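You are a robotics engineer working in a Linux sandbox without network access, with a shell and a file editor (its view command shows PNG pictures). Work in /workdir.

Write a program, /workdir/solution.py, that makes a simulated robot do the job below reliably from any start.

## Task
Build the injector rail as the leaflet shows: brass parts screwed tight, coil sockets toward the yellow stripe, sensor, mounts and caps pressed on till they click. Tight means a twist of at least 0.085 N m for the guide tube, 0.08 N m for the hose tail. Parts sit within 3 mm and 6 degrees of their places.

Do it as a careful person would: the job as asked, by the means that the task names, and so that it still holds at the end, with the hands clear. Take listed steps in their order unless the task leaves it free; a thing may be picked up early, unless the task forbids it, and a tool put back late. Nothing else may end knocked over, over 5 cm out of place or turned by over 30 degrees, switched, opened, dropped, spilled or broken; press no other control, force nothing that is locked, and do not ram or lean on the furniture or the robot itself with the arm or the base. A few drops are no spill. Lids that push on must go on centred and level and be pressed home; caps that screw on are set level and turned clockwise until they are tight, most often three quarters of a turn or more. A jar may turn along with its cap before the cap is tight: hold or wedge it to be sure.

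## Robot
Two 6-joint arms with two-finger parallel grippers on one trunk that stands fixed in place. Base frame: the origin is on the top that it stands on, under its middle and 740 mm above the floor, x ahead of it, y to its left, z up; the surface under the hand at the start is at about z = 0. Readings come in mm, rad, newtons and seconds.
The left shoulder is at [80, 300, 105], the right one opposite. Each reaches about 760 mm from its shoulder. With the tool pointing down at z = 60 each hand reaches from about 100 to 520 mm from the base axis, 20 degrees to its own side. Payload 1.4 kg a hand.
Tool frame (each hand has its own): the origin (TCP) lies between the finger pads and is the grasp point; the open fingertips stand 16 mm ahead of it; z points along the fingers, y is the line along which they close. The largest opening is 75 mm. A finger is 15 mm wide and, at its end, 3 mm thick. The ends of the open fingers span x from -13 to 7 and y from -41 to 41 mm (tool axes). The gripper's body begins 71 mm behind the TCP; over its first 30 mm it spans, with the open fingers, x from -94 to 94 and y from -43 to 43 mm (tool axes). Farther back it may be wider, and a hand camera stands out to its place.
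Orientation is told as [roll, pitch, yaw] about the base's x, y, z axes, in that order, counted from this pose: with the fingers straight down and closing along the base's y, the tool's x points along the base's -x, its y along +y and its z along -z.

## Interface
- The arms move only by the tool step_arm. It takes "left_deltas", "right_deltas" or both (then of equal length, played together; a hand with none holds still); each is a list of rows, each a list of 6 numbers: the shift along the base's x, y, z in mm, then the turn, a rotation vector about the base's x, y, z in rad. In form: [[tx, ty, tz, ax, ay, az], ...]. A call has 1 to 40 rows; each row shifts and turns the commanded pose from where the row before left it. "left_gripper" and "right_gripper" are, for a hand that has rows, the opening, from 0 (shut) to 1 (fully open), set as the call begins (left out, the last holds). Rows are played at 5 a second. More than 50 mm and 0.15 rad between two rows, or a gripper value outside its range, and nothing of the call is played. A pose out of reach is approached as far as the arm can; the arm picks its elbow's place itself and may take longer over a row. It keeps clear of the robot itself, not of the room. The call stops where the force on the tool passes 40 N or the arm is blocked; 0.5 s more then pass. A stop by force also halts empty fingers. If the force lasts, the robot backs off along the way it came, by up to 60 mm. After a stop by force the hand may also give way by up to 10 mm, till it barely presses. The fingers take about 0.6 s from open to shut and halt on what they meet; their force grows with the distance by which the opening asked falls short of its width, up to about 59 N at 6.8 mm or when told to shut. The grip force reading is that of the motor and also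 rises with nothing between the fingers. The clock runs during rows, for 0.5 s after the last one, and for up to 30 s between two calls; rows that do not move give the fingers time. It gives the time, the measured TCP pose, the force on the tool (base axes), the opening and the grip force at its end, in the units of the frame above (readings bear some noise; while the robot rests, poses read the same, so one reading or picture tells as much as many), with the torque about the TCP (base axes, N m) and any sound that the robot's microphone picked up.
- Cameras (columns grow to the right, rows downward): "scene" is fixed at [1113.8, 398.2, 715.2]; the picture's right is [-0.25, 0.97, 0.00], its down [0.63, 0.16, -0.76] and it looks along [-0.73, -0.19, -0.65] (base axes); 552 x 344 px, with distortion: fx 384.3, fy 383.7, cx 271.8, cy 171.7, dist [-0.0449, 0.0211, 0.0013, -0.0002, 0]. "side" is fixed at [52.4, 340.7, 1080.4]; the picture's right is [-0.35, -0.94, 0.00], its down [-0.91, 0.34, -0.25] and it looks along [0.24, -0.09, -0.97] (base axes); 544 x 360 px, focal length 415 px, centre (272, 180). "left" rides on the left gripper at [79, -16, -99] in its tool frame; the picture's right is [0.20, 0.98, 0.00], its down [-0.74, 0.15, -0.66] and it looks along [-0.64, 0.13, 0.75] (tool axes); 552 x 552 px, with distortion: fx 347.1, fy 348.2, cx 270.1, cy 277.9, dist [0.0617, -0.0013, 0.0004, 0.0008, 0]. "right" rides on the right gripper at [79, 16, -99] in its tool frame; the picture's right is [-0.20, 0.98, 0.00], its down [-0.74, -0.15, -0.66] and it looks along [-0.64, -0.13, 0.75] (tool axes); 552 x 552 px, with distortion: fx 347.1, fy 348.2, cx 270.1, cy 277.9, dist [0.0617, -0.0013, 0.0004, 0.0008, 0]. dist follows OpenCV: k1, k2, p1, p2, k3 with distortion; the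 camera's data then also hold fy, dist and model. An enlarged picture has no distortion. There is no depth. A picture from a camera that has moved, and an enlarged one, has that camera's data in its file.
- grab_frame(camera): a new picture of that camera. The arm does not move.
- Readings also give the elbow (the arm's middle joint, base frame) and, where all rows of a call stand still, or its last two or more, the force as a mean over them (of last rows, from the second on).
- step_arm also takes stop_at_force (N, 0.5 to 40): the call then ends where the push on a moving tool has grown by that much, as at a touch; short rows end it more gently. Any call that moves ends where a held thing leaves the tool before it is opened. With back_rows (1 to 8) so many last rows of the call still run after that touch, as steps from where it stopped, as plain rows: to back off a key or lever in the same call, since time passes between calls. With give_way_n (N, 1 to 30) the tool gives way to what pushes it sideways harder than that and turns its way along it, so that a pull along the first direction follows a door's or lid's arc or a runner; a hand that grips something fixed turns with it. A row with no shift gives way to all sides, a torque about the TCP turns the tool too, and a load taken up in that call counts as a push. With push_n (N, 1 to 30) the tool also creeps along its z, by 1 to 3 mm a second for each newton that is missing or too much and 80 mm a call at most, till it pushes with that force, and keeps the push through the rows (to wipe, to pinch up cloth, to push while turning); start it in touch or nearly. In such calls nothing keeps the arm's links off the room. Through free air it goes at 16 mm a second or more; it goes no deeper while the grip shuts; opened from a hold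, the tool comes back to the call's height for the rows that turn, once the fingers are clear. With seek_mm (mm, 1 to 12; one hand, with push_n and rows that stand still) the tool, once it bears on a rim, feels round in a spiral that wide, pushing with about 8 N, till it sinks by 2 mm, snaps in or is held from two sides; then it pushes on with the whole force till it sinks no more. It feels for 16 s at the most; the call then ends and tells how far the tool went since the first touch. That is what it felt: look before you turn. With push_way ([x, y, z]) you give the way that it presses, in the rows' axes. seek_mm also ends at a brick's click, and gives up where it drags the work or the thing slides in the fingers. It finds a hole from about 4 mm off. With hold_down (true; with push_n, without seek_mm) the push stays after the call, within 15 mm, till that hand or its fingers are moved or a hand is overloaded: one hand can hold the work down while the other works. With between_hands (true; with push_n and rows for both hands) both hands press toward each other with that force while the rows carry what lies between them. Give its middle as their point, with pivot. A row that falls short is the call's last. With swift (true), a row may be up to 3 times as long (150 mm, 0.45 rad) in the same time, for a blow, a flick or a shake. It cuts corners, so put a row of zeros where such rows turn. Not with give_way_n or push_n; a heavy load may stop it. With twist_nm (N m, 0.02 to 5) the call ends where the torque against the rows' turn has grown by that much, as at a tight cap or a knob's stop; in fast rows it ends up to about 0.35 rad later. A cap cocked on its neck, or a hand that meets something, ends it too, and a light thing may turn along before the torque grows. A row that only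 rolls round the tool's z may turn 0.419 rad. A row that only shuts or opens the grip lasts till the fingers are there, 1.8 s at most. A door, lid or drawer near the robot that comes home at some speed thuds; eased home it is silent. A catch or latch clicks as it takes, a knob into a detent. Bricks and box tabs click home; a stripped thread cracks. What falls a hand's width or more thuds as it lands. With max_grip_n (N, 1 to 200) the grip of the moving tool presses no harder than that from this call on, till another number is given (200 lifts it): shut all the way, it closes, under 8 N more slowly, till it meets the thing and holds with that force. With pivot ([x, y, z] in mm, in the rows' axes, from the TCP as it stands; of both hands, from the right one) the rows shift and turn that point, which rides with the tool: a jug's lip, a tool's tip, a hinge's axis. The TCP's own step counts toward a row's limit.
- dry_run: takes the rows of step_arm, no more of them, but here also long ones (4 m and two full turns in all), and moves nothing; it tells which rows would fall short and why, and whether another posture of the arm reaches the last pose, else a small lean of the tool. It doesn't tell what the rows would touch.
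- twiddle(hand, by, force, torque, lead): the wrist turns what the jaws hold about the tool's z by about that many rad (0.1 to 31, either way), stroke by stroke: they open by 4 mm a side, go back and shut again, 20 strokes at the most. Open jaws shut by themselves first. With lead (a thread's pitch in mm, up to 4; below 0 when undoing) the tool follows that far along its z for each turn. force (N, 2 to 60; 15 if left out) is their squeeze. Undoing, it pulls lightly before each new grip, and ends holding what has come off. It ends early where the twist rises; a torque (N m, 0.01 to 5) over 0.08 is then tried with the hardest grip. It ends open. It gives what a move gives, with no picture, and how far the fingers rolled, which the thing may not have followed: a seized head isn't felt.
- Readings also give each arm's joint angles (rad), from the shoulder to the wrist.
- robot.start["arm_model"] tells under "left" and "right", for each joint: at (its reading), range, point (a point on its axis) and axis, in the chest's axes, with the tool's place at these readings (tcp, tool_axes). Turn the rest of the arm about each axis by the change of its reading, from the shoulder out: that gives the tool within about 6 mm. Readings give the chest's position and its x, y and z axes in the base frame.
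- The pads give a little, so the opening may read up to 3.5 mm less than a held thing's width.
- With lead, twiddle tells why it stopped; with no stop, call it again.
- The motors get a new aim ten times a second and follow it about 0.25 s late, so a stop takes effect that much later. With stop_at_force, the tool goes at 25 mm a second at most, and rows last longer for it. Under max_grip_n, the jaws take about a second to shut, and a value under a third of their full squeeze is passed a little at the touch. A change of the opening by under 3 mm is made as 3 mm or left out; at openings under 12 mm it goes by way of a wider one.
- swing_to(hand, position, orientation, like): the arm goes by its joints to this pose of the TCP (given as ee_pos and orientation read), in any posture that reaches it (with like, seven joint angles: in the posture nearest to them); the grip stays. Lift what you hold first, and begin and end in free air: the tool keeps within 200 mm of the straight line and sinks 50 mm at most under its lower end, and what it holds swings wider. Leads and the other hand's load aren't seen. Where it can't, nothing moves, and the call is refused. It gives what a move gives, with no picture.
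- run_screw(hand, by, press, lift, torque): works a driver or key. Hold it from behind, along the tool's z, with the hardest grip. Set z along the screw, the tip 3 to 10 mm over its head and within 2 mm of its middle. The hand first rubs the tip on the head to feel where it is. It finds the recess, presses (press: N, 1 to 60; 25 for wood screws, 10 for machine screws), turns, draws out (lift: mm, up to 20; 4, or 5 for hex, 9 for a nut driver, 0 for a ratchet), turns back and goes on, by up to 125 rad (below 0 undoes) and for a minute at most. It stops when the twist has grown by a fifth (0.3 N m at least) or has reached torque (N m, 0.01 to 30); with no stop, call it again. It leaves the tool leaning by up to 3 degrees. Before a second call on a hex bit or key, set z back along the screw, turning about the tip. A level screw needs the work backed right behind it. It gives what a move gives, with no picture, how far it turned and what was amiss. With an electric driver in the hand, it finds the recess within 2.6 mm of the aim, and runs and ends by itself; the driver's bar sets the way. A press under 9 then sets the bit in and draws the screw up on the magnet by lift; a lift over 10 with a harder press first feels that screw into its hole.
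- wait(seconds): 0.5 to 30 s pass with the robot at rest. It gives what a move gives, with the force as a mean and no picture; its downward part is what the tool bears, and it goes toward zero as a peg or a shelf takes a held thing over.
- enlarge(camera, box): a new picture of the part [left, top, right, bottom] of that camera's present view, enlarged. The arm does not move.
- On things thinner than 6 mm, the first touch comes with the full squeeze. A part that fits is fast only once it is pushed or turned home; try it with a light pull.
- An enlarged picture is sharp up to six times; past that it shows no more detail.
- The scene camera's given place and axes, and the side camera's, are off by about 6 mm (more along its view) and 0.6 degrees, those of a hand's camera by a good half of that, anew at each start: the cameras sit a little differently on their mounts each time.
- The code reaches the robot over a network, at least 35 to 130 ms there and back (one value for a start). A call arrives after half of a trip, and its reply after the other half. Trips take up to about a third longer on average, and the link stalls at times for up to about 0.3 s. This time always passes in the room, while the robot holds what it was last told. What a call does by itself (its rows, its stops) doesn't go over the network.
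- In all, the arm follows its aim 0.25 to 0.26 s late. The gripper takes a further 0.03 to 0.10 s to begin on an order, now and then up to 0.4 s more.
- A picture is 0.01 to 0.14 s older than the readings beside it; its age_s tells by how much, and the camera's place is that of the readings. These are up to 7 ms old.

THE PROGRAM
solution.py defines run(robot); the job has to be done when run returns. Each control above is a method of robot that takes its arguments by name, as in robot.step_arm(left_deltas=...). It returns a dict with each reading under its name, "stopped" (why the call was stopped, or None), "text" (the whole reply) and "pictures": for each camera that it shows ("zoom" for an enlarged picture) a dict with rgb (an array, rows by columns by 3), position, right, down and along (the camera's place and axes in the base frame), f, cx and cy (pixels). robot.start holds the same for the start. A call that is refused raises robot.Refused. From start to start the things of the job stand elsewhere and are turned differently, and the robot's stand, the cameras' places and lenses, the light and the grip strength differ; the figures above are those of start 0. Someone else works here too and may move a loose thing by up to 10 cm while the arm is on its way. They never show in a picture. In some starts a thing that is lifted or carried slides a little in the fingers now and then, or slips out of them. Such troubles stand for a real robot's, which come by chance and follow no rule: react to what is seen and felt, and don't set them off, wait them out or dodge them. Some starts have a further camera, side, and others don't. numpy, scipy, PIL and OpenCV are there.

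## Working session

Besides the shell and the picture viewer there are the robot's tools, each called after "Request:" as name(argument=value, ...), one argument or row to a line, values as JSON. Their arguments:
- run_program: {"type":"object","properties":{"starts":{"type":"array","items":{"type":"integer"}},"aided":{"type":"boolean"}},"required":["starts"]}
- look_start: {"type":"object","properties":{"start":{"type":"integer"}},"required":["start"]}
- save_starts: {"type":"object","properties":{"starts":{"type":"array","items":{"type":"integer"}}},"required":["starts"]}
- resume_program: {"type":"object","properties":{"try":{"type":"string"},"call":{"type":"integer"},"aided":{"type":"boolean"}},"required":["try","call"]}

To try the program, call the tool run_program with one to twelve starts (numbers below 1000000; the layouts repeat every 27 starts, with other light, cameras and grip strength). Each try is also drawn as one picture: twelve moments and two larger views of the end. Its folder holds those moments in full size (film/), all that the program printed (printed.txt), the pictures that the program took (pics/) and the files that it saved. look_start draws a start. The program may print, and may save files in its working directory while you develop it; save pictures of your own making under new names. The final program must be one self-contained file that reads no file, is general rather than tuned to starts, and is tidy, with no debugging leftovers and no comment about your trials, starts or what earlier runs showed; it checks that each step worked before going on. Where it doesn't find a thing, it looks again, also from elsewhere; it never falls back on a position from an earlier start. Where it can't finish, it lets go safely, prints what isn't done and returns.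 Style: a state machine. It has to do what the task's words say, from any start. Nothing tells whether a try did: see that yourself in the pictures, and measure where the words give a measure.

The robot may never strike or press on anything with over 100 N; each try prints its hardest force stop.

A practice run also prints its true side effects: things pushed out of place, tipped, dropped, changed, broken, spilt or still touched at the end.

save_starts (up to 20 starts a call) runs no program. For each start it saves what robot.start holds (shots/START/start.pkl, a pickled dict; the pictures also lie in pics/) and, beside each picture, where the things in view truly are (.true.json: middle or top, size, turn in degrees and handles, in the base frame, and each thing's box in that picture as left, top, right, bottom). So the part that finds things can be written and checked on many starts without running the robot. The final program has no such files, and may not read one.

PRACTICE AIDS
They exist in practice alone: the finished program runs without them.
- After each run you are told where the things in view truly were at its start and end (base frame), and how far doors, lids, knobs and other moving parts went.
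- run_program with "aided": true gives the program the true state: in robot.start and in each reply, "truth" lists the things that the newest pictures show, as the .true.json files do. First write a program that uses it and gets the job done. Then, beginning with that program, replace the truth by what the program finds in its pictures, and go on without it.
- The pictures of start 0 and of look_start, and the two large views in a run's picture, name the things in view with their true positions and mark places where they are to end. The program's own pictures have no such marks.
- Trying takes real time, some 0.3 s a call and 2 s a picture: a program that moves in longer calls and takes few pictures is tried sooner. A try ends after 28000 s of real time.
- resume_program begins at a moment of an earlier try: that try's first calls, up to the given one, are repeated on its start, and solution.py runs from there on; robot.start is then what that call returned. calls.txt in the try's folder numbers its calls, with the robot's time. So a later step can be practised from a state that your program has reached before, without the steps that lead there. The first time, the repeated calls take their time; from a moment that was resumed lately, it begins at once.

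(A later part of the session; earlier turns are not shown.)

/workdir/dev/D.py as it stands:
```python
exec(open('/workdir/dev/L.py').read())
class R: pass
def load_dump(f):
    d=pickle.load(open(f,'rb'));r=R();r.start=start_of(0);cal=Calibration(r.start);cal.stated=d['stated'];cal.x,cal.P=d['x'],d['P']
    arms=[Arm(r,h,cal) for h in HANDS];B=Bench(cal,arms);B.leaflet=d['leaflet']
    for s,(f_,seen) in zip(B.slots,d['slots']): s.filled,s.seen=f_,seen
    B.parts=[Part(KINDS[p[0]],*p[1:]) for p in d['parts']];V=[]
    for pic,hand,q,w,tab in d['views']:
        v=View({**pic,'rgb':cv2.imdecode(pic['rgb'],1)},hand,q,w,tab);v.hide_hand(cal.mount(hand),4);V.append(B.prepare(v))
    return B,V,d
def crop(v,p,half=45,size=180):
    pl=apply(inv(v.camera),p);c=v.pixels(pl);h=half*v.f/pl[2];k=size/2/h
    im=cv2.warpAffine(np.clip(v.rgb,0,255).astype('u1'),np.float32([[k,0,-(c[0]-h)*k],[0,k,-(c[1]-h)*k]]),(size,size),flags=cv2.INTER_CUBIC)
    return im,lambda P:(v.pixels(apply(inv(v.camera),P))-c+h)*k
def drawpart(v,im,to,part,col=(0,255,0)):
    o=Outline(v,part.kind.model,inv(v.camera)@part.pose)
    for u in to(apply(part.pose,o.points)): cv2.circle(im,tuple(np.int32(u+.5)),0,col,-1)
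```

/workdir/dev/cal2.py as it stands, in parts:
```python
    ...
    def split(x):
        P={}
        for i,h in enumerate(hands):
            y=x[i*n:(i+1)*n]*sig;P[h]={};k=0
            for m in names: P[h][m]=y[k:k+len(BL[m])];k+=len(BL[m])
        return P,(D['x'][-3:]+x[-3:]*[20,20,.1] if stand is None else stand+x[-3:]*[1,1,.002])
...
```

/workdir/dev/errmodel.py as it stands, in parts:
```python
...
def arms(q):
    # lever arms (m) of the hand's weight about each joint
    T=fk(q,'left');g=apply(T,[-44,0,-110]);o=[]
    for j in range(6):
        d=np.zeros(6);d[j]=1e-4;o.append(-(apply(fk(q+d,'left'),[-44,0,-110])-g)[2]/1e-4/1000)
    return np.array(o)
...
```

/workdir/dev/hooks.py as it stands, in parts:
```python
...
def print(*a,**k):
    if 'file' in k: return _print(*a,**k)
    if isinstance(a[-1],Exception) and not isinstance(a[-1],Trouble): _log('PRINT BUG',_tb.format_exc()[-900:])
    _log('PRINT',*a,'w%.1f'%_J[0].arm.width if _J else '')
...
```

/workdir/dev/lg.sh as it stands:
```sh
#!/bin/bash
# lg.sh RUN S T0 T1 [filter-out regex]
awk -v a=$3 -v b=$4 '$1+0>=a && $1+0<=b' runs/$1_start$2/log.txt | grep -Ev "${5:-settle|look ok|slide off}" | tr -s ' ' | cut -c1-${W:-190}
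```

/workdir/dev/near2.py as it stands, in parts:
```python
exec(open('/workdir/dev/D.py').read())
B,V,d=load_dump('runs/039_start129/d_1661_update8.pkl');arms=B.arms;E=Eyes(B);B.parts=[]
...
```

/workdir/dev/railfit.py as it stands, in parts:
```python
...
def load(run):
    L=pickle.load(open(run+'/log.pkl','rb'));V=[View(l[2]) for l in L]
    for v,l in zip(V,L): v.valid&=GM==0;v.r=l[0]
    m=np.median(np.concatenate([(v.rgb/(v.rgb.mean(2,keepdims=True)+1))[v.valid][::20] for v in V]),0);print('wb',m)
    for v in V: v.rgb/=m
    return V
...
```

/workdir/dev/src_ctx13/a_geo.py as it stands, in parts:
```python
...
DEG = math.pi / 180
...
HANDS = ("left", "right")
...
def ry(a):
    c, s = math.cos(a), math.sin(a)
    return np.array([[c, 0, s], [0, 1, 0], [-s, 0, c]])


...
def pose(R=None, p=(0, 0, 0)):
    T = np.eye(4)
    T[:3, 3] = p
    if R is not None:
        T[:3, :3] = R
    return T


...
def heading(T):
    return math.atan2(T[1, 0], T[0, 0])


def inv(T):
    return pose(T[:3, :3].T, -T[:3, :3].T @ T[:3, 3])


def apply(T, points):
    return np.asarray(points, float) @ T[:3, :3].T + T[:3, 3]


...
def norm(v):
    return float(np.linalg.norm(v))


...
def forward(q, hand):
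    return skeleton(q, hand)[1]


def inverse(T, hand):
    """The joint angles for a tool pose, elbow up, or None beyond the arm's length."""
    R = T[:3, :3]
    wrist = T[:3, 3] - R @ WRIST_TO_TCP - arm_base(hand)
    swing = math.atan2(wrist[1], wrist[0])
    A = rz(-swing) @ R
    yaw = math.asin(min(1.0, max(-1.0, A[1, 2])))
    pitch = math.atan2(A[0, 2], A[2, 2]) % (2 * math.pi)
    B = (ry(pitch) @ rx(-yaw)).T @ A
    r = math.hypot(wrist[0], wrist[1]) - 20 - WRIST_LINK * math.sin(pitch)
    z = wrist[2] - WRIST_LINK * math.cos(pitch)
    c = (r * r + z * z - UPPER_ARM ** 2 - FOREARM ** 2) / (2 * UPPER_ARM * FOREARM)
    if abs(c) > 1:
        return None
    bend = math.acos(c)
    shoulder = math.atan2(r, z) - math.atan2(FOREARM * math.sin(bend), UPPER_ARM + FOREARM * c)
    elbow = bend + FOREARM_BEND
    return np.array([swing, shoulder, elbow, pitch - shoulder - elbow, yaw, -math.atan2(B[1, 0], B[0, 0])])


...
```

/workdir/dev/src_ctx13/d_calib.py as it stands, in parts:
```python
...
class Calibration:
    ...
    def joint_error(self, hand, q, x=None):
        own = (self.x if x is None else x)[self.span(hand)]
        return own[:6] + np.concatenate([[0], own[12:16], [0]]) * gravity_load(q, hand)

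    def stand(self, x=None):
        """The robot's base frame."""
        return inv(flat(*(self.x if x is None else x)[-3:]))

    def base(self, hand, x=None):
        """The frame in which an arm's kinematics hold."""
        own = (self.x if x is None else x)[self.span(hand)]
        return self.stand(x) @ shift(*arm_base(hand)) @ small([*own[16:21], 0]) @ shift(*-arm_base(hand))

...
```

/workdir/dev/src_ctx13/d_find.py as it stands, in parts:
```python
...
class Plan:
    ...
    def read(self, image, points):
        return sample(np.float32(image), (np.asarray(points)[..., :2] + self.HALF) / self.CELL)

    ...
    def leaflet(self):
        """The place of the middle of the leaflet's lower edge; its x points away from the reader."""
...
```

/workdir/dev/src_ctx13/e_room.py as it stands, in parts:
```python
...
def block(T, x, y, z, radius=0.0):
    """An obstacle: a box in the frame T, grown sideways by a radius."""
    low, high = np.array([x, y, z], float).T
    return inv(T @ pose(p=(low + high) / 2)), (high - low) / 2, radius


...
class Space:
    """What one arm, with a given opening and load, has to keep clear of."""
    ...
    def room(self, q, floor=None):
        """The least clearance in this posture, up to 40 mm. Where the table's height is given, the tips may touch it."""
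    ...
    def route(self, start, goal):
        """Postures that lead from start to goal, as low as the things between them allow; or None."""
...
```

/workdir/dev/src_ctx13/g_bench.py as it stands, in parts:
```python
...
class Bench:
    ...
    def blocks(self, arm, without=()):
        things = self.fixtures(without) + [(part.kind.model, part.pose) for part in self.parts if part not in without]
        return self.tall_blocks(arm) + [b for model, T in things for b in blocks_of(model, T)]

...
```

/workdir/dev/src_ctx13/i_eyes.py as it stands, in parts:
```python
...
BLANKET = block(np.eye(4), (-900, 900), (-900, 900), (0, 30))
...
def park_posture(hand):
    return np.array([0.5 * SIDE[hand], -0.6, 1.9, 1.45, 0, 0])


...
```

View /tmp/a.png

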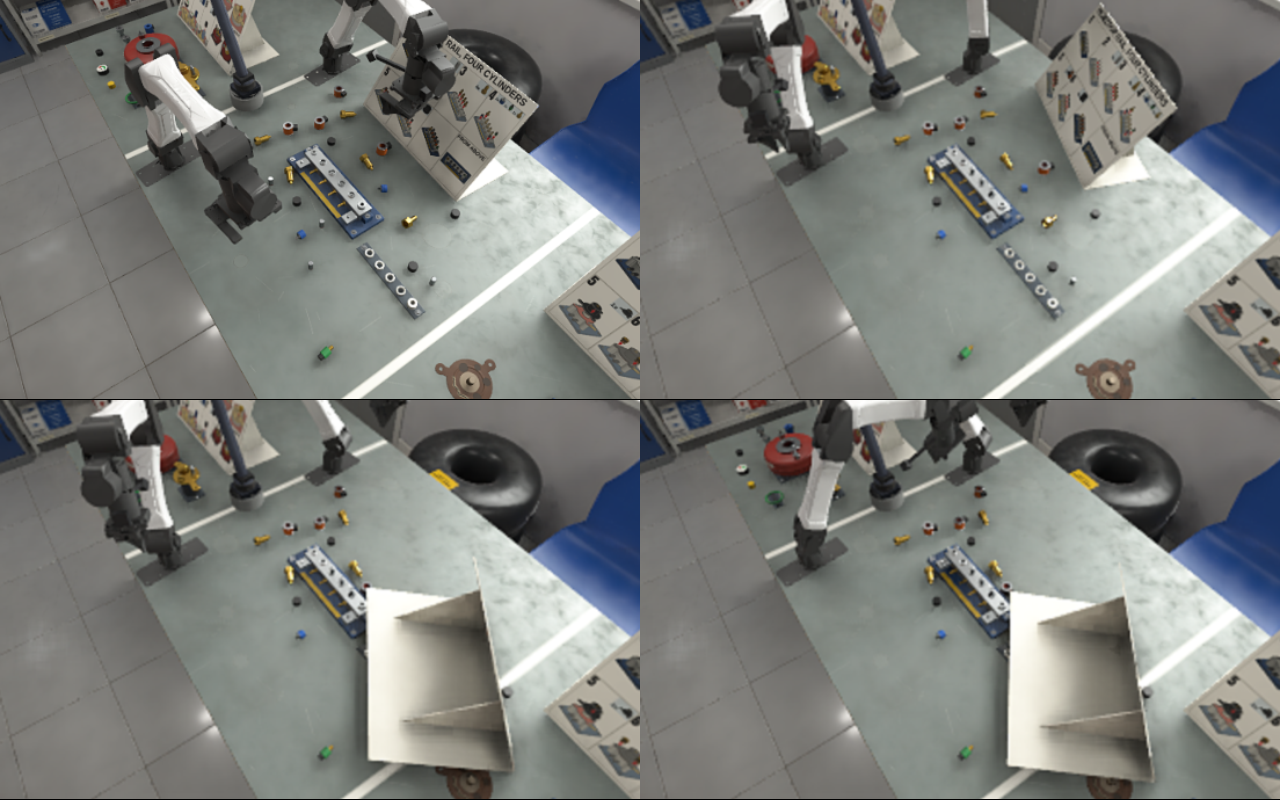

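```bash
cd /workdir && sed -n 176,196p runs/040_start138/calls.txt; cat src/a_geo.py | sed -n 90,183p; cat > /tmp/r.py <<'E'
exec(open('/workdir/dev/D.py').read())
for f in ('d_0278_loose','d_0312_loose','d_0732_loose'):
    B,V,d=load_dump('/workdir/runs/040_start138/%s.pkl'%f)
    v=V[0];arm=B.arms[HANDS.index(v.hand)]
    q=v.q+B.calibration.joint_error(v.hand,v.q)
    sp=Space(arm,B.blocks(arm)+[BLANKET],0)
    goal=park_posture(v.hand)
    r=sp.route(q,goal)
    print(f,v.hand,'leaflet',B.leaflet[:3,3],heading(B.leaflet)/DEG,'shoulder',arm.shoulder,'room start',sp.room(q),'goal',sp.room(goal))
    for x in r: print('   ',x/DEG,(arm.base@forward(x,v.hand))[:3,3])
    leaf=[block(B.leaflet @ pose(ry(28 * DEG)), (2, 18), (-214, 214), (0, 305)),block(B.leaflet, (90, 200), (-150, 150), (0, 160))]
    s2=Space(arm,leaf,0)
    for a,b in zip(r,r[1:]): print('   ',np.array([s2.room(a+(b-a)*s) for s in np.linspace(0,1,15)]).round())
E
python /tmp/r.py
```

```text
176 274.3 s enlarge
177 278.6 s step_arm
178 278.7 s grab_frame
179 280.0 s enlarge
180 289.5 s step_arm
181 298.6 s step_arm
182 304.0 s step_arm
183 305.0 s step_arm
184 305.9 s step_arm
185 306.9 s step_arm
186 306.9 s enlarge
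187 312.7 s step_arm
188 312.8 s grab_frame
189 313.7 s enlarge
190 346.8 s step_arm
191 350.2 s step_arm
192 355.5 s step_arm
193 356.3 s step_arm
194 356.4 s enlarge
195 358.4 s step_arm
196 358.5 s grab_frame
def between(A, B, mm, rad):
    """Even steps from one pose to another, none longer than given."""
    d = gap(A, B)
    n = max(1, math.ceil(max(norm(d[:3]) / mm, norm(d[3:]) / rad)))
    return [A @ small(d * (i + 1) / n) for i in range(n)]


def adjoint(T):
    """Carries a small motion in the frame T over to the frame that T is given in."""
    A = np.zeros((6, 6))
    A[:3, :3] = A[3:, 3:] = T[:3, :3]
    A[:3, 3:] = np.cross(T[:3, 3], T[:3, :3].T).T
    return A


def spread(mm, degrees):
    """The covariance of a pose from its standard deviations."""
    return np.diag(np.concatenate([np.ones(3) * mm, np.ones(3) * degrees * DEG]) ** 2)


def norm(v):
    return float(np.linalg.norm(v))


def angle(a, b):
    return math.acos(np.clip(np.dot(a, b) / norm(a) / norm(b), -1, 1))


def wrap(a):
    return (a + math.pi) % (2 * math.pi) - math.pi


# ---------------------------------------------------------------- kinematics

DOWN = np.diag([-1.0, 1.0, -1.0])
SIDE = {"left": 1, "right": -1}
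UPPER_ARM, FOREARM, FOREARM_BEND, WRIST_LINK = 264.0, 252.24, 0.2402, 74.0
WRIST_TO_TCP = np.array([44.0, 0.0, 166.3])
JOINT_LOW = np.array([-2.58, -1.536, 0.035, -1.536, -1.536, -2.059])
JOINT_HIGH = np.array([2.58, 2.059, 3.054, 1.536, 1.536, 2.059])


def arm_base(hand):
    return np.array([60.0, 300.0 * SIDE[hand], 105.0])


def skeleton(q, hand):
    """Shoulder, elbow, wrist pitch and wrist yaw joints, and the tool's pose."""
    c, s = math.cos(q[0]), math.sin(q[0])
    pitch = q[1] + q[2] + q[3]
    r, z, joints = 20.0, 105.0, []
    for length, a in ((0, 0), (UPPER_ARM, q[1]), (FOREARM, q[1] + q[2] - FOREARM_BEND), (WRIST_LINK, pitch)):
        r, z = r + length * math.sin(a), z + length * math.cos(a)
        joints.append((60 + r * c, 300 * SIDE[hand] + r * s, z))
    R = rz(q[0]) @ ry(pitch) @ rx(-q[4]) @ rz(-q[5])
    return joints, pose(R, R @ WRIST_TO_TCP + joints[3])


def forward(q, hand):
    return skeleton(q, hand)[1]


def inverse(T, hand):
    """The joint angles for a tool pose, elbow up, or None beyond the arm's length."""
    R = T[:3, :3]
    wrist = T[:3, 3] - R @ WRIST_TO_TCP - arm_base(hand)
    swing = math.atan2(wrist[1], wrist[0])
    A = rz(-swing) @ R
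    yaw = math.asin(min(1.0, max(-1.0, A[1, 2])))
    pitch = math.atan2(A[0, 2], A[2, 2]) % (2 * math.pi)
    B = (ry(pitch) @ rx(-yaw)).T @ A
    r = math.hypot(wrist[0], wrist[1]) - 20 - WRIST_LINK * math.sin(pitch)
    z = wrist[2] - WRIST_LINK * math.cos(pitch)
    c = (r * r + z * z - UPPER_ARM ** 2 - FOREARM ** 2) / (2 * UPPER_ARM * FOREARM)
    if abs(c) > 1:
        return None
    bend = math.acos(c)
    shoulder = math.atan2(r, z) - math.atan2(FOREARM * math.sin(bend), UPPER_ARM + FOREARM * c)
    elbow = bend + FOREARM_BEND
    return np.array([swing, shoulder, elbow, pitch - shoulder - elbow, yaw, -math.atan2(B[1, 0], B[0, 0])])


def joint_room(q):
    """How far the joint nearest to its end still is from it."""
    if q is None:
        return -1.0
    return min((q - JOINT_LOW).min(), (JOINT_HIGH - q).min(), q[2] - FOREARM_BEND - 0.1)


def read_pose(reading, hand):
    roll, pitch, yaw = reading[hand + "_orientation"]
    return pose(rz(yaw) @ ry(pitch) @ rx(roll) @ DOWN, reading[hand + "_ee_pos"])


d_0278_loose right leaflet [244.01   0.1    0.  ] -3.4999999999999996 shoulder [-314.93  344.65  104.71] room start 40.0 goal 24.477903029648274
    [ 21.22  54.96  25.36  59.77   0.51 104.83] [ -65.7  -235.7   182.01]
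    [-28.65 -34.38 108.86  83.08   0.     0.  ] [-369.96  214.51  208.01]
    [40. 40. 40. 40. 40. 40. 40. 40. 40. 40. 40. 40. 40. 34. 24.]
d_0312_loose left leaflet [244.01   0.1    0.  ] -3.4999999999999996 shoulder [283.28 398.44 103.72] room start 40.0 goal -7.482300000155121
    [-22.7   58.23  17.75  64.65  -1.06 -69.68] [ 141.39 -194.2   169.22]
    [ 13.94 -25.8  111.01  61.2  -38.99  12.16] [250.07 157.22 235.64]
    [ 14.14 -25.75 110.94  60.91 -39.18  12.32] [250.78 156.05 236.62]
    [ 13.53 -14.43 100.37  52.7  -25.82  10.26] [308.42  83.45 246.11]
    [ 47.41 -19.8   60.16  65.57  23.25 -10.57] [521.43 312.7  477.5 ]
    [ 49.29 -18.64  70.91  67.47  20.65  -4.3 ] [536.88 297.64 402.91]
    [ 47.51 -14.32  68.2   73.86  22.98  -4.45] [537.2  294.79 382.65]
    [47.14 -9.47 81.15 68.21 25.11  0.54] [564.36 274.36 301.42]
    [41.66  0.73 79.07 79.29 28.8  -0.59] [550.78 262.01 252.97]
    [40.51 -1.55 79.34 80.23 31.03  1.81] [542.74 267.26 263.63]
    [ 39.31 -22.97  94.06  75.36  25.06   6.66] [482.81 292.48 272.48]
    [ 39.43 -22.07  93.53  73.28  22.61  10.04] [486.28 277.05 272.89]
    [ 39.58 -22.3   98.54  81.95  13.03   7.  ] [440.8  288.21 230.48]
    [ 35.68 -20.97  97.56  82.28  12.08   7.01] [433.31 273.06 230.44]
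    [ 28.65 -34.38 108.86  83.08   0.     0.  ] [362.59 282.28 207.91]
    [40. 40. 40. 40. 40. 40. 40. 40. 40. 40. 40. 40. 40. 40. 40.]
    [40. 40. 40. 40. 40. 40. 40. 40. 40. 40. 40. 40. 40. 40. 40.]
    [40. 40. 40. 40. 39. 38. 38. 37. 35. 34. 33. 32. 30. 28. 26.]
    [26. 23. 29. 15. 27. 40. 40. 40. 40. 40. 40. 40. 40. 40. 40.]
    [40. 40. 40. 40. 40. 40. 40. 40. 40. 40. 40. 40. 40. 40. 40.]
    [40. 40. 40. 40. 40. 40. 40. 40. 40. 40. 40. 40. 40. 40. 40.]
    [40. 40. 40. 40. 40. 40. 40. 40. 40. 40. 40. 40. 40. 40. 40.]
    [40. 40. 40. 40. 40. 40. 40. 40. 40. 40. 40. 40. 40. 40. 40.]
    [40. 40. 40. 40. 40. 40. 40. 40. 40. 40. 40. 40. 40. 40. 40.]
    [40. 40. 40. 40. 40. 40. 40. 40. 40. 40. 40. 40. 40. 40. 40.]
    [40. 40. 40. 40. 40. 40. 40. 40. 40. 40. 40. 40. 40. 40. 40.]
    [40. 40. 40. 40. 40. 40. 40. 40. 40. 40. 40. 40. 40. 40. 40.]
    [40. 40. 40. 39. 38. 37. 37. 36. 35. 34. 34. 33. 32. 31. 31.]
    [31. 31. 31. 30. 29. 30. 31. 30. 29. 29. 27. 27. 28. 30. 32.]
d_0732_loose left leaflet [244.01   0.1    0.  ] -3.4999999999999996 shoulder [283.27 398.49 103.18] room start 40.0 goal -7.979999082926668
    [-28.76  59.92  27.09  53.27   1.35 -67.55] [  76.45 -198.13  117.86]
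    [-29.19  60.13  27.28  53.71   1.1  -66.98] [  72.01 -194.35  112.77]
    [-23.57  62.02  30.56  52.41  -7.   -61.73] [ 108.62 -200.48   69.02]
    [-29.16  60.35  29.66  22.53 -13.53 -70.45] [  -1.98 -257.04  190.53]
    [-29.28  59.45  30.2   24.61 -11.09 -73.84] [   5.97 -255.24  191.46]
    [ 13.87  32.12  48.93   1.78  12.35 -81.67] [ 560.64 -155.77  453.94]
    [ 35.68 -20.97  97.56  82.28  12.08   7.01] [433.12 272.82 229.81]
    [ 28.65 -34.38 108.86  83.08   0.     0.  ] [362.41 282.17 207.31]
    [40. 40. 40. 40. 40. 40. 40. 40. 40. 40. 40. 40. 40. 40. 40.]
    [40. 40. 40. 40. 40. 40. 40. 40. 40. 40. 40. 40. 40. 40. 40.]
    [40. 40. 40. 40. 40. 40. 40. 40. 40. 40. 40. 40. 40. 40. 40.]
    [40. 40. 40. 40. 40. 40. 40. 40. 40. 40. 40. 40. 40. 40. 40.]
    [40. 40. 40. 40. 40. 39. 19. 23. 40. 40. 40. 40. 40. 40. 40.]
    [40. 40. 40. 40. 40. 40. 40. 40. 40. 40. 40. 40. 29. 23. 30.]
    [30. 30. 31. 29. 29. 29. 30. 29. 28. 28. 27. 26. 27. 29. 32.]
```

```bash
cd /workdir && cat dev/audit.py | head -60; cat dev/mock2.py | head -150; ls dev
```

```text
import glob,re,collections,sys,numpy as np
C=collections.Counter();S=collections.defaultdict(list)
for f in sorted(sum([glob.glob('runs/%s_*/log.txt'%r) for r in sys.argv[1:]],[])):
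    st=kind=None;out=[];s=f.split('/')[1]
    for l in open(f):
        m=re.match(r'\s*([\d.]+) ([A-Z_]+) #\d+ ?(.*)',l)
        if m:
            st=m[2]
            if m[3].strip(): kind=m[3].rsplit(' ',1)[0].split()[-1]
            continue
        t=l.split()[0] if l.split() else ''
        if '|' in l:
            x=l.split('|',1)[1].strip()
            if 'out of reach' in x: out.append('%s:%s/%s %s'%(t,st,kind,'MEET' if 'would meet' in x else 'reach'))
            if 'seek_mm' in l: out.append('%s:seek/%s'%(t,kind))
            for h in re.findall(r'heard:? ([^|]{0,60})',x): C[re.sub(r'[\d.]+','#',h)[:50]]+=1
        m=re.search(r'settle ([\d.]+)',l)
        if m: S['settle '+st].append(float(m[1]))
        if m and float(m[1])>5.5: out.append('%s:%s/%s settle %s'%(t,st,kind,m[1]))
        m=re.search(r'seated (.*?) (p\[.*?\]|NONE).*sup ([\d.]+)',l)
        if m:
            S['seated '+m[1]].append(float(m[3]))
            if m[2]=='NONE': out.append('%s:%s/%s NONE'%(t,st,kind))
        m=re.search(r"held \['([\d.]+)', '([\d.]+)'.*now (\w)",l)
        if m:
            S['held '+kind].append(max(float(m[1]),float(m[2])))
            if m[3]=='N': out.append('%s:%s/%s heldNone'%(t,st,kind))
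        m=re.search(r"loose .* sup ([\d.]+) [uli]",l)
        if m: S['loose '+kind].append(float(m[1]))
        if 'look REJ' in l: C['rail REJ '+str(st)]+=1
        if 'look no rail' in l and st in('ALIGN','CHECK','SCREW'): C['no rail '+st]+=1
    print(s,*out[:14],len(out))
print(C)
for k in sorted(S):
    if not k.startswith('settle'): print(k,len(S[k]),np.percentile(S[k],[0,2,10,50]).round(2),end='; ')
"""Kinematic smoke test of the job logic: perfect arms, vision replaced by the map."""
import sys;_args=sys.argv[1:];sys.argv=sys.argv[:1]
exec(open('/workdir/dev/plan1.py').read().split("if __name__")[0])
import traceback
class Mock:
    class Refused(Exception): pass
    def __init__(s,start): s.start=start;s.T={h:read_pose(start,h) for h in HANDS};s.w={h:75. for h in HANDS};s.t=0;s.n=0;s.job=None
    def reading(s,text='',stopped=None):
        r={'text':text,'stopped':stopped,'t':s.t}
        for h in HANDS:
            M=s.T[h][:3,:3]@DOWN
            r.update({h+'_ee_pos':s.T[h][:3,3].copy(),h+'_orientation':[math.atan2(M[2,1],M[2,2]),-math.asin(M[2,0]),math.atan2(M[1,0],M[0,0])],h+'_gripper_width':s.w[h],h+'_contact_force':np.zeros(3),h+'_gripper_force':20})
        return r
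    def dry_run(s,**k): return {'text':''}
    def step_arm(s,**k):
        s.n+=1;j=s.job;text=''
        for h in HANDS:
            rows=k.get(h+'_deltas')
            if rows is None: continue
            assert 1<=len(rows)<=40
            if h+'_gripper' in k:
                s.w[h]=75*k[h+'_gripper']
                if s.w[h]==0 and j.slot and s.state in('pick','screw','turn_coil'): s.w[h]=(grip_width(j.part.kind,j.held) if s.state=='pick' else 2*j.slot.kind.radius)-1
            for r in rows:
                assert norm(r[:3])<=50 and norm(r[3:])<=.15
                s.T[h]=pose(turn(r[3:])@s.T[h][:3,:3],s.T[h][:3,3]+r[:3]);s.t+=.2
                if joint_room(inverse(s.T[h],h))<-.02: print('   beyond limits',s.state,inverse(s.T[h],h))
            if 'push_n' in k and s.state=='insert': s.T[h][:3,3]+=np.array(k['push_way'])*(j.foot()[2]-j.slot.rest)
            if 'push_n' in k and s.state=='press': text='heard: snap'
        s.t+=.6
        return s.reading(text)
_det=Space.detour
def _d(self,a,b,*x):
    r=_det(self,a,b,*x);print('   detour',self.hand,a,b,r and len(r),'%.0f %.0f'%(self.room(a),self.room(b)));return r
Space.detour=_d
def mock(s,verbose=False):
    rng=np.random.default_rng(s);keys=sorted(pickle.load(open('/workdir/dev/benches.pkl','rb')));key=s if s<1000 else keys[rng.integers(len(keys))]
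    B,_=bench_of(key);r=Mock(start_of(0));j=r.job=Job(r)
    j.calibration.x,j.calibration.P=B.calibration.x,B.calibration.P;j.bench.leaflet=B.leaflet
    need={k:sum(x.kind is k for x in B.slots) for k in KINDS}
    true=[p for k in KINDS for p in sorted([p for p in B.parts if p.kind is k],key=lambda p:-p.score)[:need[k]]];j.bench.parts=list(true)
    if s>=1000:
        j.bench.parts=[]
        for slot in B.slots:
            k=slot.kind
            while True:
                st='upright' if k in(PLUNGER,COIL,CAP) and rng.random()>.08 else 'lying'
                p=Part(k,st,flat(rng.uniform(-250,280),rng.uniform(-100,440) if k in(TUBE,COIL) else rng.uniform(-440,60),rng.uniform(-3.14,3.14)))
                pts=apply(p.pose,k.skin)
                if (distances(j.bench.blocks(j.arms[0]),pts).min()>7 and j.bench.within_reach(p.centre) and apply(inv(B.leaflet),p.centre)[0]<-35+99*(abs(apply(inv(B.leaflet),p.centre)[1])>250)
                    and min(norm((p.centre-a.shoulder)[:2]) for a in j.arms)<680 and apply(inv(j.calibration.stand()),p.centre)[0]>60): break
            j.bench.parts.append(p)
    for a in j.arms: a.table=np.ones(3)*128
    globals()['displacement']=lambda v,p:np.zeros(3);j.eyes.zoom=lambda *a,**k:None
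    E=j.eyes;E.look=lambda arm,o=():(None,None);E.loose_part=lambda arm,p:(p if p.score!=0.42 else j.bench.forget(p));E.held_part=lambda arm,k,h,v=None:h
    E.seated_part=lambda arm,slot:slot.pose@pose(rz(.1*(slot.kind is COIL and slot.effort<4)))
    forgot=[];f0=j.bench.forget
    def forget(p): f0(p);forgot[:]=[p]
    j.bench.forget=forget
    j.bench.update=lambda v:None;j.bench.prepare=lambda v:v
    def survey(arm):
        j.eyes.travel(arm,survey_posture(arm.hand,0.),0);return []
    E.survey=survey
    def calibrate(arm): arm.calibrated=True;return []
    E.calibrate=calibrate
    def start():
        for arm in j.arms: arm.follow([arm.q,np.array([arm.q[0],-0.1,1.45,1.45,0,0])],0)
        j.arms[1].follow([j.arms[1].q,park_posture('right')]);j.arms[1].parked=True;j.arms[0].calibrated=j.arms[0].awake=True;return j.choose_slot
    state=start;t0=time.time();hist=[];told=[];j.reviews=1
    while state:
        r.state=state.__name__;hist.append(r.state)
        if verbose: print(r.state,j.slot and j.slot.kind.name)
        try: state=state()
        except Trouble as e:
            t=(r.state,j.slot and j.slot.kind.name,'Trouble:',str(e),j.part and (j.part.stance,str(j.part.centre.round()),'r%d'%min(norm((j.part.centre-a.shoulder)[:2]) for a in j.arms)));state=j.put_back
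            if t not in told: print('  ',s,*t);told.append(t)
        if state==j.search:
            print('  ',s,'SEARCH',j.slot.kind.name,[(p.stance,p.centre.round(),p.setbacks) for p in j.bench.parts if p.kind is j.slot.kind]);j.slot.effort=99;j.slot.done=j.slot.filled=True;j.slot.lost=True;state=j.choose_slot
    print(s,'L%d'%(key%27),'rakes %d'%hist.count('draw_nearer'),''.join('.#'[x.done and not hasattr(x,'lost')] for x in j.bench.slots),'robot %ds calls %d picks %d cpu %ds'%(r.t,r.n,hist.count('pick'),time.time()-t0),'right' if j.arms[1].calibrated else '',flush=True)
_fy=Job.free_yaws
def _f(self,z,w,*a):
    r=_fy(self,z,w,*a);lean=math.acos(-self.slant[2,2])/DEG
    if lean>1: print("   lean",self.slot.kind.name,self.slot.pose[1,3],self.arm.hand,round(lean),len(r),"sweep %.1f"%widest_sweep(list(r))[1])
    return r
Job.free_yaws=_f
_nu=Planner.nudge
def _n(self):
    t=time.time();r=_nu(self);p=self.part;B=self.bench
    print('   nudge',p.kind.name,p.stance,p.centre.round(),'r',[round(norm((p.centre-a.shoulder)[:2])) for a in self.arms],'leaf',apply(inv(B.leaflet),p.centre)[:2].round(),'base',apply(inv(B.calibration.stand()),p.centre)[:2].round(),'gap %d'%distances(B.blocks(self.arms[0],[p]),apply(p.pose,p.kind.skin)).min(),r and (r[0].hand,r[2].round()),'%ds'%(time.time()-t),flush=True);return r
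Planner.nudge=_n
Space.detour=_det
for s in _args: mock(int(s))
D.py
L.py
audit.py
benches.pkl
cal007.pkl
cal1.py
cal2.py
cal3.py
cal4.py
clicks.py
coilset.py
det1.py
det2.py
dims.py
dims2.py
dims3.py
dims4.py
dr.py
drop.py
dry1.py
dry2.py
dry3.py
dry4.py
dryrows.pkl
ed.py
err2.pkl
err2.py
err3.py
errdata.pkl
errfit.py
errmodel.py
exp_cal.py
exp_cal2.py
exp_env.py
exp_fric.py
exp_press.py
exp_straight.py
exp_survey.py
far1.py
far2.py
far3.py
far4.py
far5.py
far6.py
hold1.py
hold2.py
hold3.py
hooks.py
ins.py
inv.py
kin0.py
layouts.pkl
leaf.py
leaf2.py
leaf3.py
leaf4.py
lean1.py
lg.sh
maps
maps1.py
missed.py
mkbench.py
mock.py
mock2.py
near1.py
near2.py
nudge.py
plan1.py
plan2.py
plan3.py
plan4.py
plot_fric.py
railfit.py
railfit2.pkl
rec1.py
rec2.py
rej.py
rej2.py
rej3.py
res1.py
res2.py
resume.py
resume.txt
rp.py
seeks.py
sh.py
short.py
sol_A.py
sol_B.py
sol_C.py
src_A
src_C
src_ctx10
src_ctx11
src_ctx12
src_ctx13
src_ctx5
src_ctx7
src_ctx8a
st3.py
st4.py
stats.py
stats2.py
stiff.py
tight.py
top.py
vis0.py
x1.py
x2.py
x3.py
x4.py
x5.py
x6.py
```

```bash
cd /workdir && cat src/b_parts.py; grep -n "LEAFLET" -r src | head; sed -n '/^def leaflet_fit/,/^$/p' src/d_find.py; sed -n '/    def leaflet/,/^$/p' src/d_find.py; cat runs/040_start138/pics/000_scene.json
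```

```text
def nut(z0, z1):
    """The brass parts' hexagon, with a flat toward +x."""
    paint, points = rod("brass", 13.3, z0, z1, sides=6)
    return paint, np.array(points) @ rz(30 * DEG).T


LYING = ("lying", "rolled")


class Kind:
    """A sort of part. Its frame has the origin in its foot and z along its axis.

    radius and body: the radius and the ends of the section that the fingers take; grips: the best heights on it;
    stances: how it can rest, with the tilt of its axis; rare: the stances that it has only after a fall;
    roll: how far it is rolled to one side or the other when lying; gloss: faces that may mirror the lamps.
    """

    def __init__(self, name, paint, solids, radius, body, grips, stances, rare=(), roll=0, gloss=()):
        self.name, self.paint, self.model = name, paint, Model(solids)
        self.looks = [self.model, Model([*solids, *gloss])] if gloss else [self.model]
        self.radius, self.body, self.grips, self.rare = radius, body, grips, rare
        self.length, self.skin = self.model.points[:, 2].max(), self.model.samples[:, :3]
        self.stances = {}
        for stance, tilt in stances.items():
            T = pose(ry(tilt * DEG) @ rz({"lying": roll, "rolled": -roll}.get(stance, 0) * DEG))
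            self.stances[stance] = self.resting(T @ shift(z=-self.length / 2))

    def resting(self, T):
        """A pose moved up or down until the part touches the table."""
        return shift(z=-apply(T, self.model.points)[:, 2].min()) @ T


PLUNGER = Kind("plunger", "steel",
               [lathe("steel", [(2.4, 6), (25, 6), (25.8, 5.2)]), rod("red", 5.9, 0, 2.4), hole("shine", 5.2, 25.8)],
               6, (0, 25.8), (19, 22), {"upright": 0, "lying": 90, "inverted": 180})
TUBE = Kind("guide tube", "brass",
            [nut(0, 11.8), lathe("brass", [(11.8, 8.5), (38.8, 8.5), (40.2, 7.1)]),
             lathe("brass", [(40.2, 3.5), (47.2, 3.5), (48, 2.7)])],
            8.5, (11.8, 39.5), (30, 33), {"lying": 97.3, "upright": 0})
TAIL = Kind("hose tail", "brass", [nut(0, 14.3), lathe("brass", [(14.3, 5.3), (22, 6.3), (33, 6.3), (40, 5)])],
            6.3, (14.3, 39), (29, 32), {"lying": 104, "upright": 0})
SENSOR = Kind("sensor", "green",
              [lathe("brass", [(0, 3.3), (0.7, 4), (10.8, 4)]), rod("green", 9, 10.8, 29.3),
               rod("black", 6.5, 29.3, 37)],
              9, (10.8, 29.3), (22,), {"lying": 90, "inverted": 180, "upright": 0}, rare=("upright",))
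MOUNT = Kind("mount", "blue",
             [lathe("blue", [(0, 10), (14, 10), (15, 9)]), rod("steel", 8.9, 15, 15.8), rod("steel", 2.4, 15.8, 25)],
             10, (0, 15.8), (11, 14), {"lying": 90, "upright": 0})
COIL = Kind("coil", "orange",
            [rod("steel", 15, 0, 1.6), rod("orange", 14.9, 1.6, 25.2), rod("steel", 15, 25.2, 26.8),
             hole("orange", 8.7, 0), hole("orange", 8.7, 26.8), box("black", (12, 27), (-7.8, 7.8), (10.2, 23))],
            15, (0, 26.8), (20, 23), {"upright": 0, "lying": 90, "rolled": 90, "inverted": 180},
            rare=("lying", "rolled", "inverted"), roll=74)
CAP = Kind("cap", "black", [lathe("black", [(0, 11.5), (14, 11.5), (15, 10.5)])],
           11.5, (0, 15), (11.5, 14), {"upright": 0, "lying": 90, "inverted": 180},
           rare=("lying", "inverted"), gloss=[hole("shine", 10.5, 15), hole("shine", 11.4, 0)])
KINDS = (PLUNGER, TUBE, TAIL, SENSOR, MOUNT, COIL, CAP)


class Slot:
    """A part's place on the rail, with the height of its foot when home, set on loosely, and meeting its seat."""

    def __init__(self, kind, x, y, home, rest, entry, fastening=None, needs=None):
        self.kind, self.rest, self.entry, self.fastening, self.needs = kind, rest, entry, fastening, needs
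        self.pose = self.seen = pose(rz(math.pi), (x, y, home))
        self.filled = self.fast = self.done = False
        self.effort = self.misses = self.searches = self.presses = self.firm_presses = 0
        self.viewpoints, self.unseen, self.worked_by = [], [], []


def assembly():
    """The slots, in the leaflet's order."""
    plungers = [Slot(PLUNGER, SEAT_X, y, 38, 38, 45) for y in SEAT_YS]
    tubes = [Slot(TUBE, SEAT_X, y, 38, 42, 64, "screw", under) for y, under in zip(SEAT_YS, plungers)]
    fittings = [Slot(MOUNT, PEG_X, y, 26, 27.5, 34, "press") for y in (-END_Y, END_Y)]
    fittings += [Slot(SENSOR, SEAT_X, -END_Y, 40, 42, 50, "press"), Slot(TAIL, SEAT_X, END_Y, 38, 42, 45, "screw")]
    coils = [Slot(COIL, SEAT_X, y, 50, 50, 86, None, under) for y, under in zip(SEAT_YS, tubes)]
    caps = [Slot(CAP, SEAT_X, y, 78, 79.5, 86, "press", under) for y, under in zip(SEAT_YS, coils)]
    return plungers + tubes + fittings + coils + caps


src/b_models.py:87:LEAFLET = Model([("unsure", [(x, y, z) for y in (-215, 215) for x, z in ((0, 0), (145, 262), (195, 0))])], spacing=500)
src/g_bench.py:58:        things = [(RAIL, np.eye(4)), *self.fitted()] + ([] if self.leaflet is None else [(LEAFLET, self.leaflet)])
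def leaflet_fit(views, place):
    """How sharply some views show the lower edge and the sides of a leaflet in some place."""
    T, total = place @ pose(ry(30 * DEG)), 0.0
    edges = [((0, y, z), (0, y, z + 60)) for y in (-210, 210) for z in (5, 65, 125)]
    edges += [((0, y, 2), (0, y + 100, 2)) for y in (-200, -100, 0, 100)]
    points = apply(T, np.array([np.linspace(*edge, 12) for edge in edges]))
    for view in views:
        near = apply(inv(view.camera), points)
        uv = view.pixels(near)
        across = (uv[:, -1:] - uv[:, :1])[..., ::-1] * [1, -1]
        across *= 3 / (np.linalg.norm(across, axis=2, keepdims=True) + 1e-9)
        step = (sample(view.logs, uv + across) - sample(view.logs, uv - across)) @ CONTRAST
        shown = view.sees(uv) & (near[..., 2] > 50)
        total += np.minimum(np.linalg.norm(np.median(step * shown[..., None], axis=1), axis=1), 0.25).sum()
    return total

    def leaflet(self):
        """The place of the middle of the leaflet's lower edge; its x points away from the reader."""
        pairs = [((d, y), (-d, y)) for y in range(-200, 201, 20) for d in (8, 18)]
        pairs += [((d, s * 200), (d, s * 240)) for s in (1, -1) for d in range(10, 50, 6)]
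        score, place = self.best_place(self.maps["paper"], np.reshape(pairs, (-1, 2)),
                                       lambda v: np.minimum(v[:, ::2] - v[:, 1::2], 0.4).mean(1),
                                       range(120, 380, 4), range(-160, 161, 8), range(-30, 31, 2))
        return place if score > 0.1 else None

{"position": [897.9, -499.6, 913.8], "right": [0.6638, 0.7479, 0.0], "down": [0.6221, -0.5521, -0.5551], "along": [-0.4152, 0.3684, -0.8318], "f": 368.9, "cx": 271.8, "cy": 171.7, "fy": 368.3, "dist": [-0.0449, 0.0211, 0.0013, -0.0002, 0], "model": "radial", "age_s": 0.078}
```

```bash
cd /workdir && cat > dev/leafmove.py <<'E'
import sys;_a=sys.argv[1:]
exec(open('/workdir/dev/D.py').read())
tiles=[]
for run in _a:
  for f in sorted(glob.glob('/workdir/runs/%s_start*'%run)):
    ds=sorted(glob.glob(f+'/d_*loose.pkl'))
    if not ds: continue
    B,V,d=load_dump(ds[0]);c=json.load(open(f+'/pics/000_scene.json'))
    T=inv(B.calibration.stand())@B.leaflet@pose(ry(30*DEG))
    P=apply(T,np.array([(0,-200,10),(0,200,10),(0,200,285),(0,-200,285.)]))-c['position']
    X=P@np.array([c['right'],c['down'],c['along']]).T;uv=(X[:,:2]/X[:,2:]*c['f']+[c['cx'],c['cy']])*640/552
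    F=[cv2.imread(g) for g in sorted(glob.glob(f+'/film/*.png'))];G=[cv2.cvtColor(x,6) for x in F]
    m=np.zeros(G[0].shape,'u1');cv2.fillPoly(m,[np.int32(uv)],255)
    m&=cv2.erode(cv2.dilate(((G[0]>110)*255).astype('u1'),np.ones((15,15))),np.ones((27,27)))
    p=cv2.goodFeaturesToTrack(G[0],80,.02,4,mask=m);out=[]
    for g in G[1:]:
        if p is None: break
        q,st,_=cv2.calcOpticalFlowPyrLK(G[0],g,p,None,winSize=(9,9),maxLevel=1)
        out.append(np.percentile(np.linalg.norm((q-p)[:,0],axis=1),20))
    print(f[-12:],'L%d'%(int(f.split('start')[1])%27),0 if p is None else len(p),np.round(out,1),'leaf',B.leaflet[:2,3].round())
E
python dev/leafmove.py 038 039 040
```

```text
038_start108 L0 80 [0.2 0.2 0.1 0.1 0.1 0.1 0.1 0.2 0.2 0.1 0. ] leaf [245.  61.]
038_start109 L1 80 [0.1 0.2 0.2 0.2 0.2 0.1 0.2 0.2 0.2 0.1 0. ] leaf [259.  40.]
038_start110 L2 80 [0.1 0.1 0.1 0.1 0.1 0.1 0.1 0.1 0.1 0.1 0. ] leaf [254. -76.]
038_start111 L3 75 [0.4 0.3 0.5 0.5 0.4 0.5 0.5 0.4 0.4 0.5 0.3] leaf [244.   0.]
038_start112 L4 80 [0.1 0.1 0.1 0.1 0.1 0.1 0.1 0.1 0.1 0.1 0. ] leaf [224.  10.]
038_start113 L5 80 [0.1 0.1 0.2 0.2 0.1 0.2 0.2 0.2 0.2 0.2 0. ] leaf [262. -70.]
038_start114 L6 0 [] leaf [212.  23.]
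038_start115 L7 75 [0.3 0.3 0.3 0.3 0.3 0.3 0.3 0.3 0.3 0.3 0.1] leaf [242. -94.]
038_start116 L8 29 [0.8 0.7 0.7 0.8 0.7 0.8 0.8 0.5 1.  1.3 0.4] leaf [249. -20.]
038_start117 L9 80 [0.1 0.1 0.1 0.1 0.1 0.1 0.1 0.1 0.1 0.1 0. ] leaf [262. -41.]
038_start118 L10 80 [0.1 0.1 0.1 0.1 0.1 0.1 0.1 0.1 0.1 0.1 0. ] leaf [257.  49.]
038_start119 L11 20 [1.2 1.2 1.2 0.9 1.1 1.2 1.1 1.1 1.  1.2 0.1] leaf [254.  34.]
039_start120 L12 80 [0.1 0.1 0.1 0.1 0.1 0.1 0.1 0.1 0.2 0.1 0. ] leaf [204.  12.]
039_start121 L13 80 [0.1 0.1 0.1 0.1 0.1 0.1 0.1 0.1 0.1 0.1 0. ] leaf [244.  41.]
039_start122 L14 80 [0.1 0.1 0.1 0.1 0.1 0.1 0.1 0.1 0.1 0.1 0. ] leaf [231. -17.]
039_start123 L15 80 [0.1 0.1 0.1 0.1 0.1 0.1 0.1 0.1 0.1 0.1 0. ] leaf [229. -53.]
039_start124 L16 80 [0.2 0.1 0.2 0.1 0.2 0.2 0.1 0.2 0.2 0.2 0. ] leaf [243. -56.]
039_start125 L17 24 [1.1 1.6 1.6 1.2 1.1 1.6 1.7 1.6 0.7 1.7 0. ] leaf [238.  71.]
039_start126 L18 70 [1.3 0.9 1.1 1.1 0.8 1.1 1.2 1.1 1.1 1.  0. ] leaf [239. -61.]
039_start127 L19 80 [0.2 0.2 0.2 0.1 0.1 0.1 0.1 0.1 0.1 0.2 0.2] leaf [242.  -4.]
039_start128 L20 80 [0.1 0.1 0.1 0.1 0.2 0.1 0.1 0.1 0.1 0.1 0. ] leaf [230.  95.]
039_start129 L21 80 [0.2 0.2 0.2 0.2 0.2 0.1 0.1 0.2 0.1 0.2 0. ] leaf [258. -78.]
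039_start130 L22 80 [0.1 0.2 0.1 0.1 0.1 0.1 0.1 0.1 0.1 0.1 0. ] leaf [243. 102.]
039_start131 L23 80 [0.1 0.1 0.2 0.1 0.1 0.1 0.1 0.2 0.1 0.1 0.1] leaf [225.  -4.]
040_start132 L24 80 [0.1 0.1 0.1 0.1 0.1 0.1 0.1 0.1 0.1 0.1 0. ] leaf [243. -35.]
040_start133 L25 80 [0.1 0.1 0.1 0.1 0.1 0.1 0.1 0.1 0.1 0.1 0. ] leaf [235. -70.]
040_start134 L26 80 [0.1 0.1 0.1 0.1 0.1 0.1 0.1 0.1 0.1 0.1 0. ] leaf [259. -48.]
040_start135 L0 4 [2.  0.4 2.2 2.2 0.6 0.7 0.6 2.1 0.4 1.9 0.1] leaf [251.  61.]
040_start136 L1 80 [0.1 0.2 0.1 0.2 0.1 0.1 0.1 0.2 0.2 0.1 0. ] leaf [255.  40.]
040_start137 L2 80 [0.1 0.2 0.1 0.1 0.1 0.1 0.1 0.1 0.1 0.1 0. ] leaf [256. -72.]
040_start138 L3 80 [ 6.9  6.3 32.5 31.4 31.4 31.7 31.7 31.6 33.6 33.8 33.3] leaf [244.   0.]
040_start139 L4 80 [0.1 0.1 0.1 0.1 0.1 0.1 0.1 0.1 0.1 0.1 0. ] leaf [226.  13.]
040_start140 L5 80 [0.1 0.1 0.2 0.1 0.1 0.1 0.2 0.1 0.2 0.2 0. ] leaf [260. -68.]
040_start141 L6 69 [0.4 0.3 0.3 0.3 0.3 0.3 0.3 0.3 0.2 0.2 0. ] leaf [211.  24.]
040_start156 L21 13 [1.1 0.8 0.7 1.4 1.1 0.9 0.7 0.7 1.5 1.  0.1] leaf [235.  25.]
040_start157 L22 80 [0.1 0.1 0.1 0.1 0.1 0.1 0.1 0.1 0.1 0.1 0. ] leaf [244. 100.]
```

```bash
cd /workdir && W=200 dev/lg.sh 040 138 0 125 'settle' | head -60; sed -n 1,62p runs/040_start138/calls.txt | tr '\n' ';'; python -c "
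import cv2,numpy as np
ims=[cv2.imread('runs/040_start138/film/'+f) for f in ['00_0s.png','01_112s.png','02_347s.png']]+[cv2.imread('runs/040_start156/film/00_0s.png')]
cv2.imwrite('/tmp/a.png',np.vstack([np.hstack(ims[:2]),np.hstack(ims[2:])]))"
```

```text
 0.0 START #0 
 35.9 look no rail
 38.0 look no rail
 42.8 look ok sup 0.67 len 398 sur 2.6
 45.7 look ok sup 0.64 len 292 sur 1.4
 48.6 look no rail
 50.8 look ok sup 0.63 len 349 sur 3.5
 56.0 look ok sup 0.88 len 222 sur 1.4
 59.6 look ok sup 0.73 len 428 sur 1.9
 62.1 look ok sup 0.84 len 274 sur 1.2
 62.1 parts hos/l(96,-192)88 gui/l(-74,93)89 gui/l(124,12)87 gui/l(-67,252)89 gui/l(192,191)81 mou/l(-151,-70)93 mou/l(100,-75)85 coi/u(186,28)62 coi/u(224,285)65 coi/u(11,240)68 coi/u(97,208)63 cap/u
 62.1 FIND #38 plunger -63
 74.9 look ok sup 0.82 len 181 sur 1.8
 74.9 loose plunger upright [-88.2 -76.9 12.9] sup 0.81 upright d[ 0.2 -1.2 -1.1] z-1.1 dyaw -2
 74.9 PLAN #41 
 74.9 plan plunger upright [-88. -78.2 11.8] score 0.81 left cost 23.4 tilt 38 open 30 -> ('upright', array([160. , 100. , 12.9]))
 74.9 APPROACH #41 
 81.4 loose plunger upright [-88. -78.2 11.8] sup 0.79 upright d[-2.2 0.4 -0.2] z-1.3 dyaw 4
 81.4 PICK #43 
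 82.5 slide off [-0.4 -0.4 4. ]
 85.7 slide off [ 1.4 1.5 -6.5]
 90.5 slide off [-0.8 -0.2 4.8]
 90.5 held ['0.93', '0.93'] w10.6 was p[10.1 -0. 21.4] ax[-35.1 0. -45.3] now p[ 9.3 0.1 20.5] ax[-35.3 0. -45.2]
 90.5 amend cost 0.0 tilt 38 -> ('upright', array([160. , 100. , 12.9]))
 90.5 SET_DOWN #53 
 93.8 held ['0.86', '0.86'] w10.6 was p[ 9.3 0.1 20.5] ax[-35.3 0. -45.2] now p[ 9.3 0.2 20.6] ax[-35.5 0.1 -45. ]
 99.8 PLAN #60 
 99.8 plan plunger upright [160. 100. 12.9] score 1.00 left cost 9.1 tilt 30 open 30 -> slot
 99.8 APPROACH #60 
 101.4 loose plunger upright [160. 100. 12.9] sup 0.89 upright d[ 0.6 0.6 -1.7] z-1.7 dyaw 117
 101.4 PICK #62 
 107.1 slide off [ 1. 1.8 -5.1]
 107.1 held ['0.93', '0.93'] w10.6 was p[11.6 -0. 27.4] ax[-28.8 0. -49.5] now p[10.6 0.2 26.7] ax[-29.3 -0.2 -49.2]
 107.1 amend cost 2.4 tilt 31 -> slot
 107.1 ALIGN #68 
 110.7 look ok sup 0.52 len 189 sur 2.9
 110.7 held ['0.86', '0.85'] w10.6 was p[10.6 0.2 26.7] ax[-29.3 -0.2 -49.2] now p[10.4 0.7 27.1] ax[-29.2 -0.3 -49.3]
 112.5 foot [-0. 0.2 10.2] ax [ 0.1 -0.1]
 112.5 INSERT #73 
 114.5 #74 step_arm {'push_n': 3} F [ 3.3 -2.6 4.5] M [13. 9. -3.] w 10.6 tcp [483.5 -28.8 77.2] | 
 116.5 #75 step_arm {'push_n': 3} F [ 4.6 -3. 7.1] M [17. 13. -1.] w 10.6 tcp [483.5 -29. 77.1] | 
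 122.2 #76 step_arm {'push_n': 6, 'seek_mm': 4} F [-0.3 -0.5 0. ] M [13. 1. 3.] w 10.6 tcp [486.1 -29.6 68.8] | the left tool went since the first touch: [2.1, -1.4, -8.6] stopped in row 3 (left hand)
 124.2 #77 step_arm {'push_n': 3} F [ 5.4 -3. 6.6] M [11. 17. -2.] w 10.6 tcp [486.2 -30. 68.3] | 
 124.2 foot [-1.3 -4. -3.2] ax [0.3 1.1]
 124.2 LET_GO #77 
1 1.8 s step_arm;2 3.6 s step_arm;3 5.6 s step_arm;4 8.6 s step_arm;5 8.7 s grab_frame;6 10.5 s step_arm;7 10.6 s grab_frame;8 12.5 s step_arm;9 12.5 s grab_frame;10 14.3 s step_arm;11 14.4 s grab_frame;12 16.2 s step_arm;13 16.4 s grab_frame;14 18.2 s step_arm;15 18.3 s grab_frame;16 20.1 s step_arm;17 20.2 s grab_frame;18 22.0 s step_arm;19 22.1 s grab_frame;20 34.6 s step_arm;21 35.9 s step_arm;22 36.0 s grab_frame;23 38.0 s step_arm;24 38.1 s grab_frame;25 42.8 s step_arm;26 42.9 s grab_frame;27 45.7 s step_arm;28 45.8 s grab_frame;29 48.6 s step_arm;30 48.7 s grab_frame;31 50.8 s step_arm;32 50.9 s grab_frame;33 56.0 s step_arm;34 56.1 s grab_frame;35 59.6 s step_arm;36 59.7 s grab_frame;37 62.1 s step_arm;38 62.3 s grab_frame;39 74.9 s step_arm;40 75.0 s grab_frame;41 76.0 s enlarge;42 81.4 s step_arm;43 81.5 s enlarge;44 82.5 s step_arm;45 83.3 s step_arm;46 84.2 s step_arm;47 85.7 s step_arm;48 86.5 s step_arm;49 87.3 s step_arm;50 88.1 s step_arm;51 89.1 s step_arm;52 90.5 s step_arm;53 90.6 s enlarge;54 93.8 s step_arm;55 93.8 s enlarge;56 95.3 s step_arm;57 96.5 s step_arm;58 97.3 s step_arm;59 98.3 s step_arm;60 99.8 s step_arm;61 101.4 s step_arm;62 101.5 s enlarge;
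```

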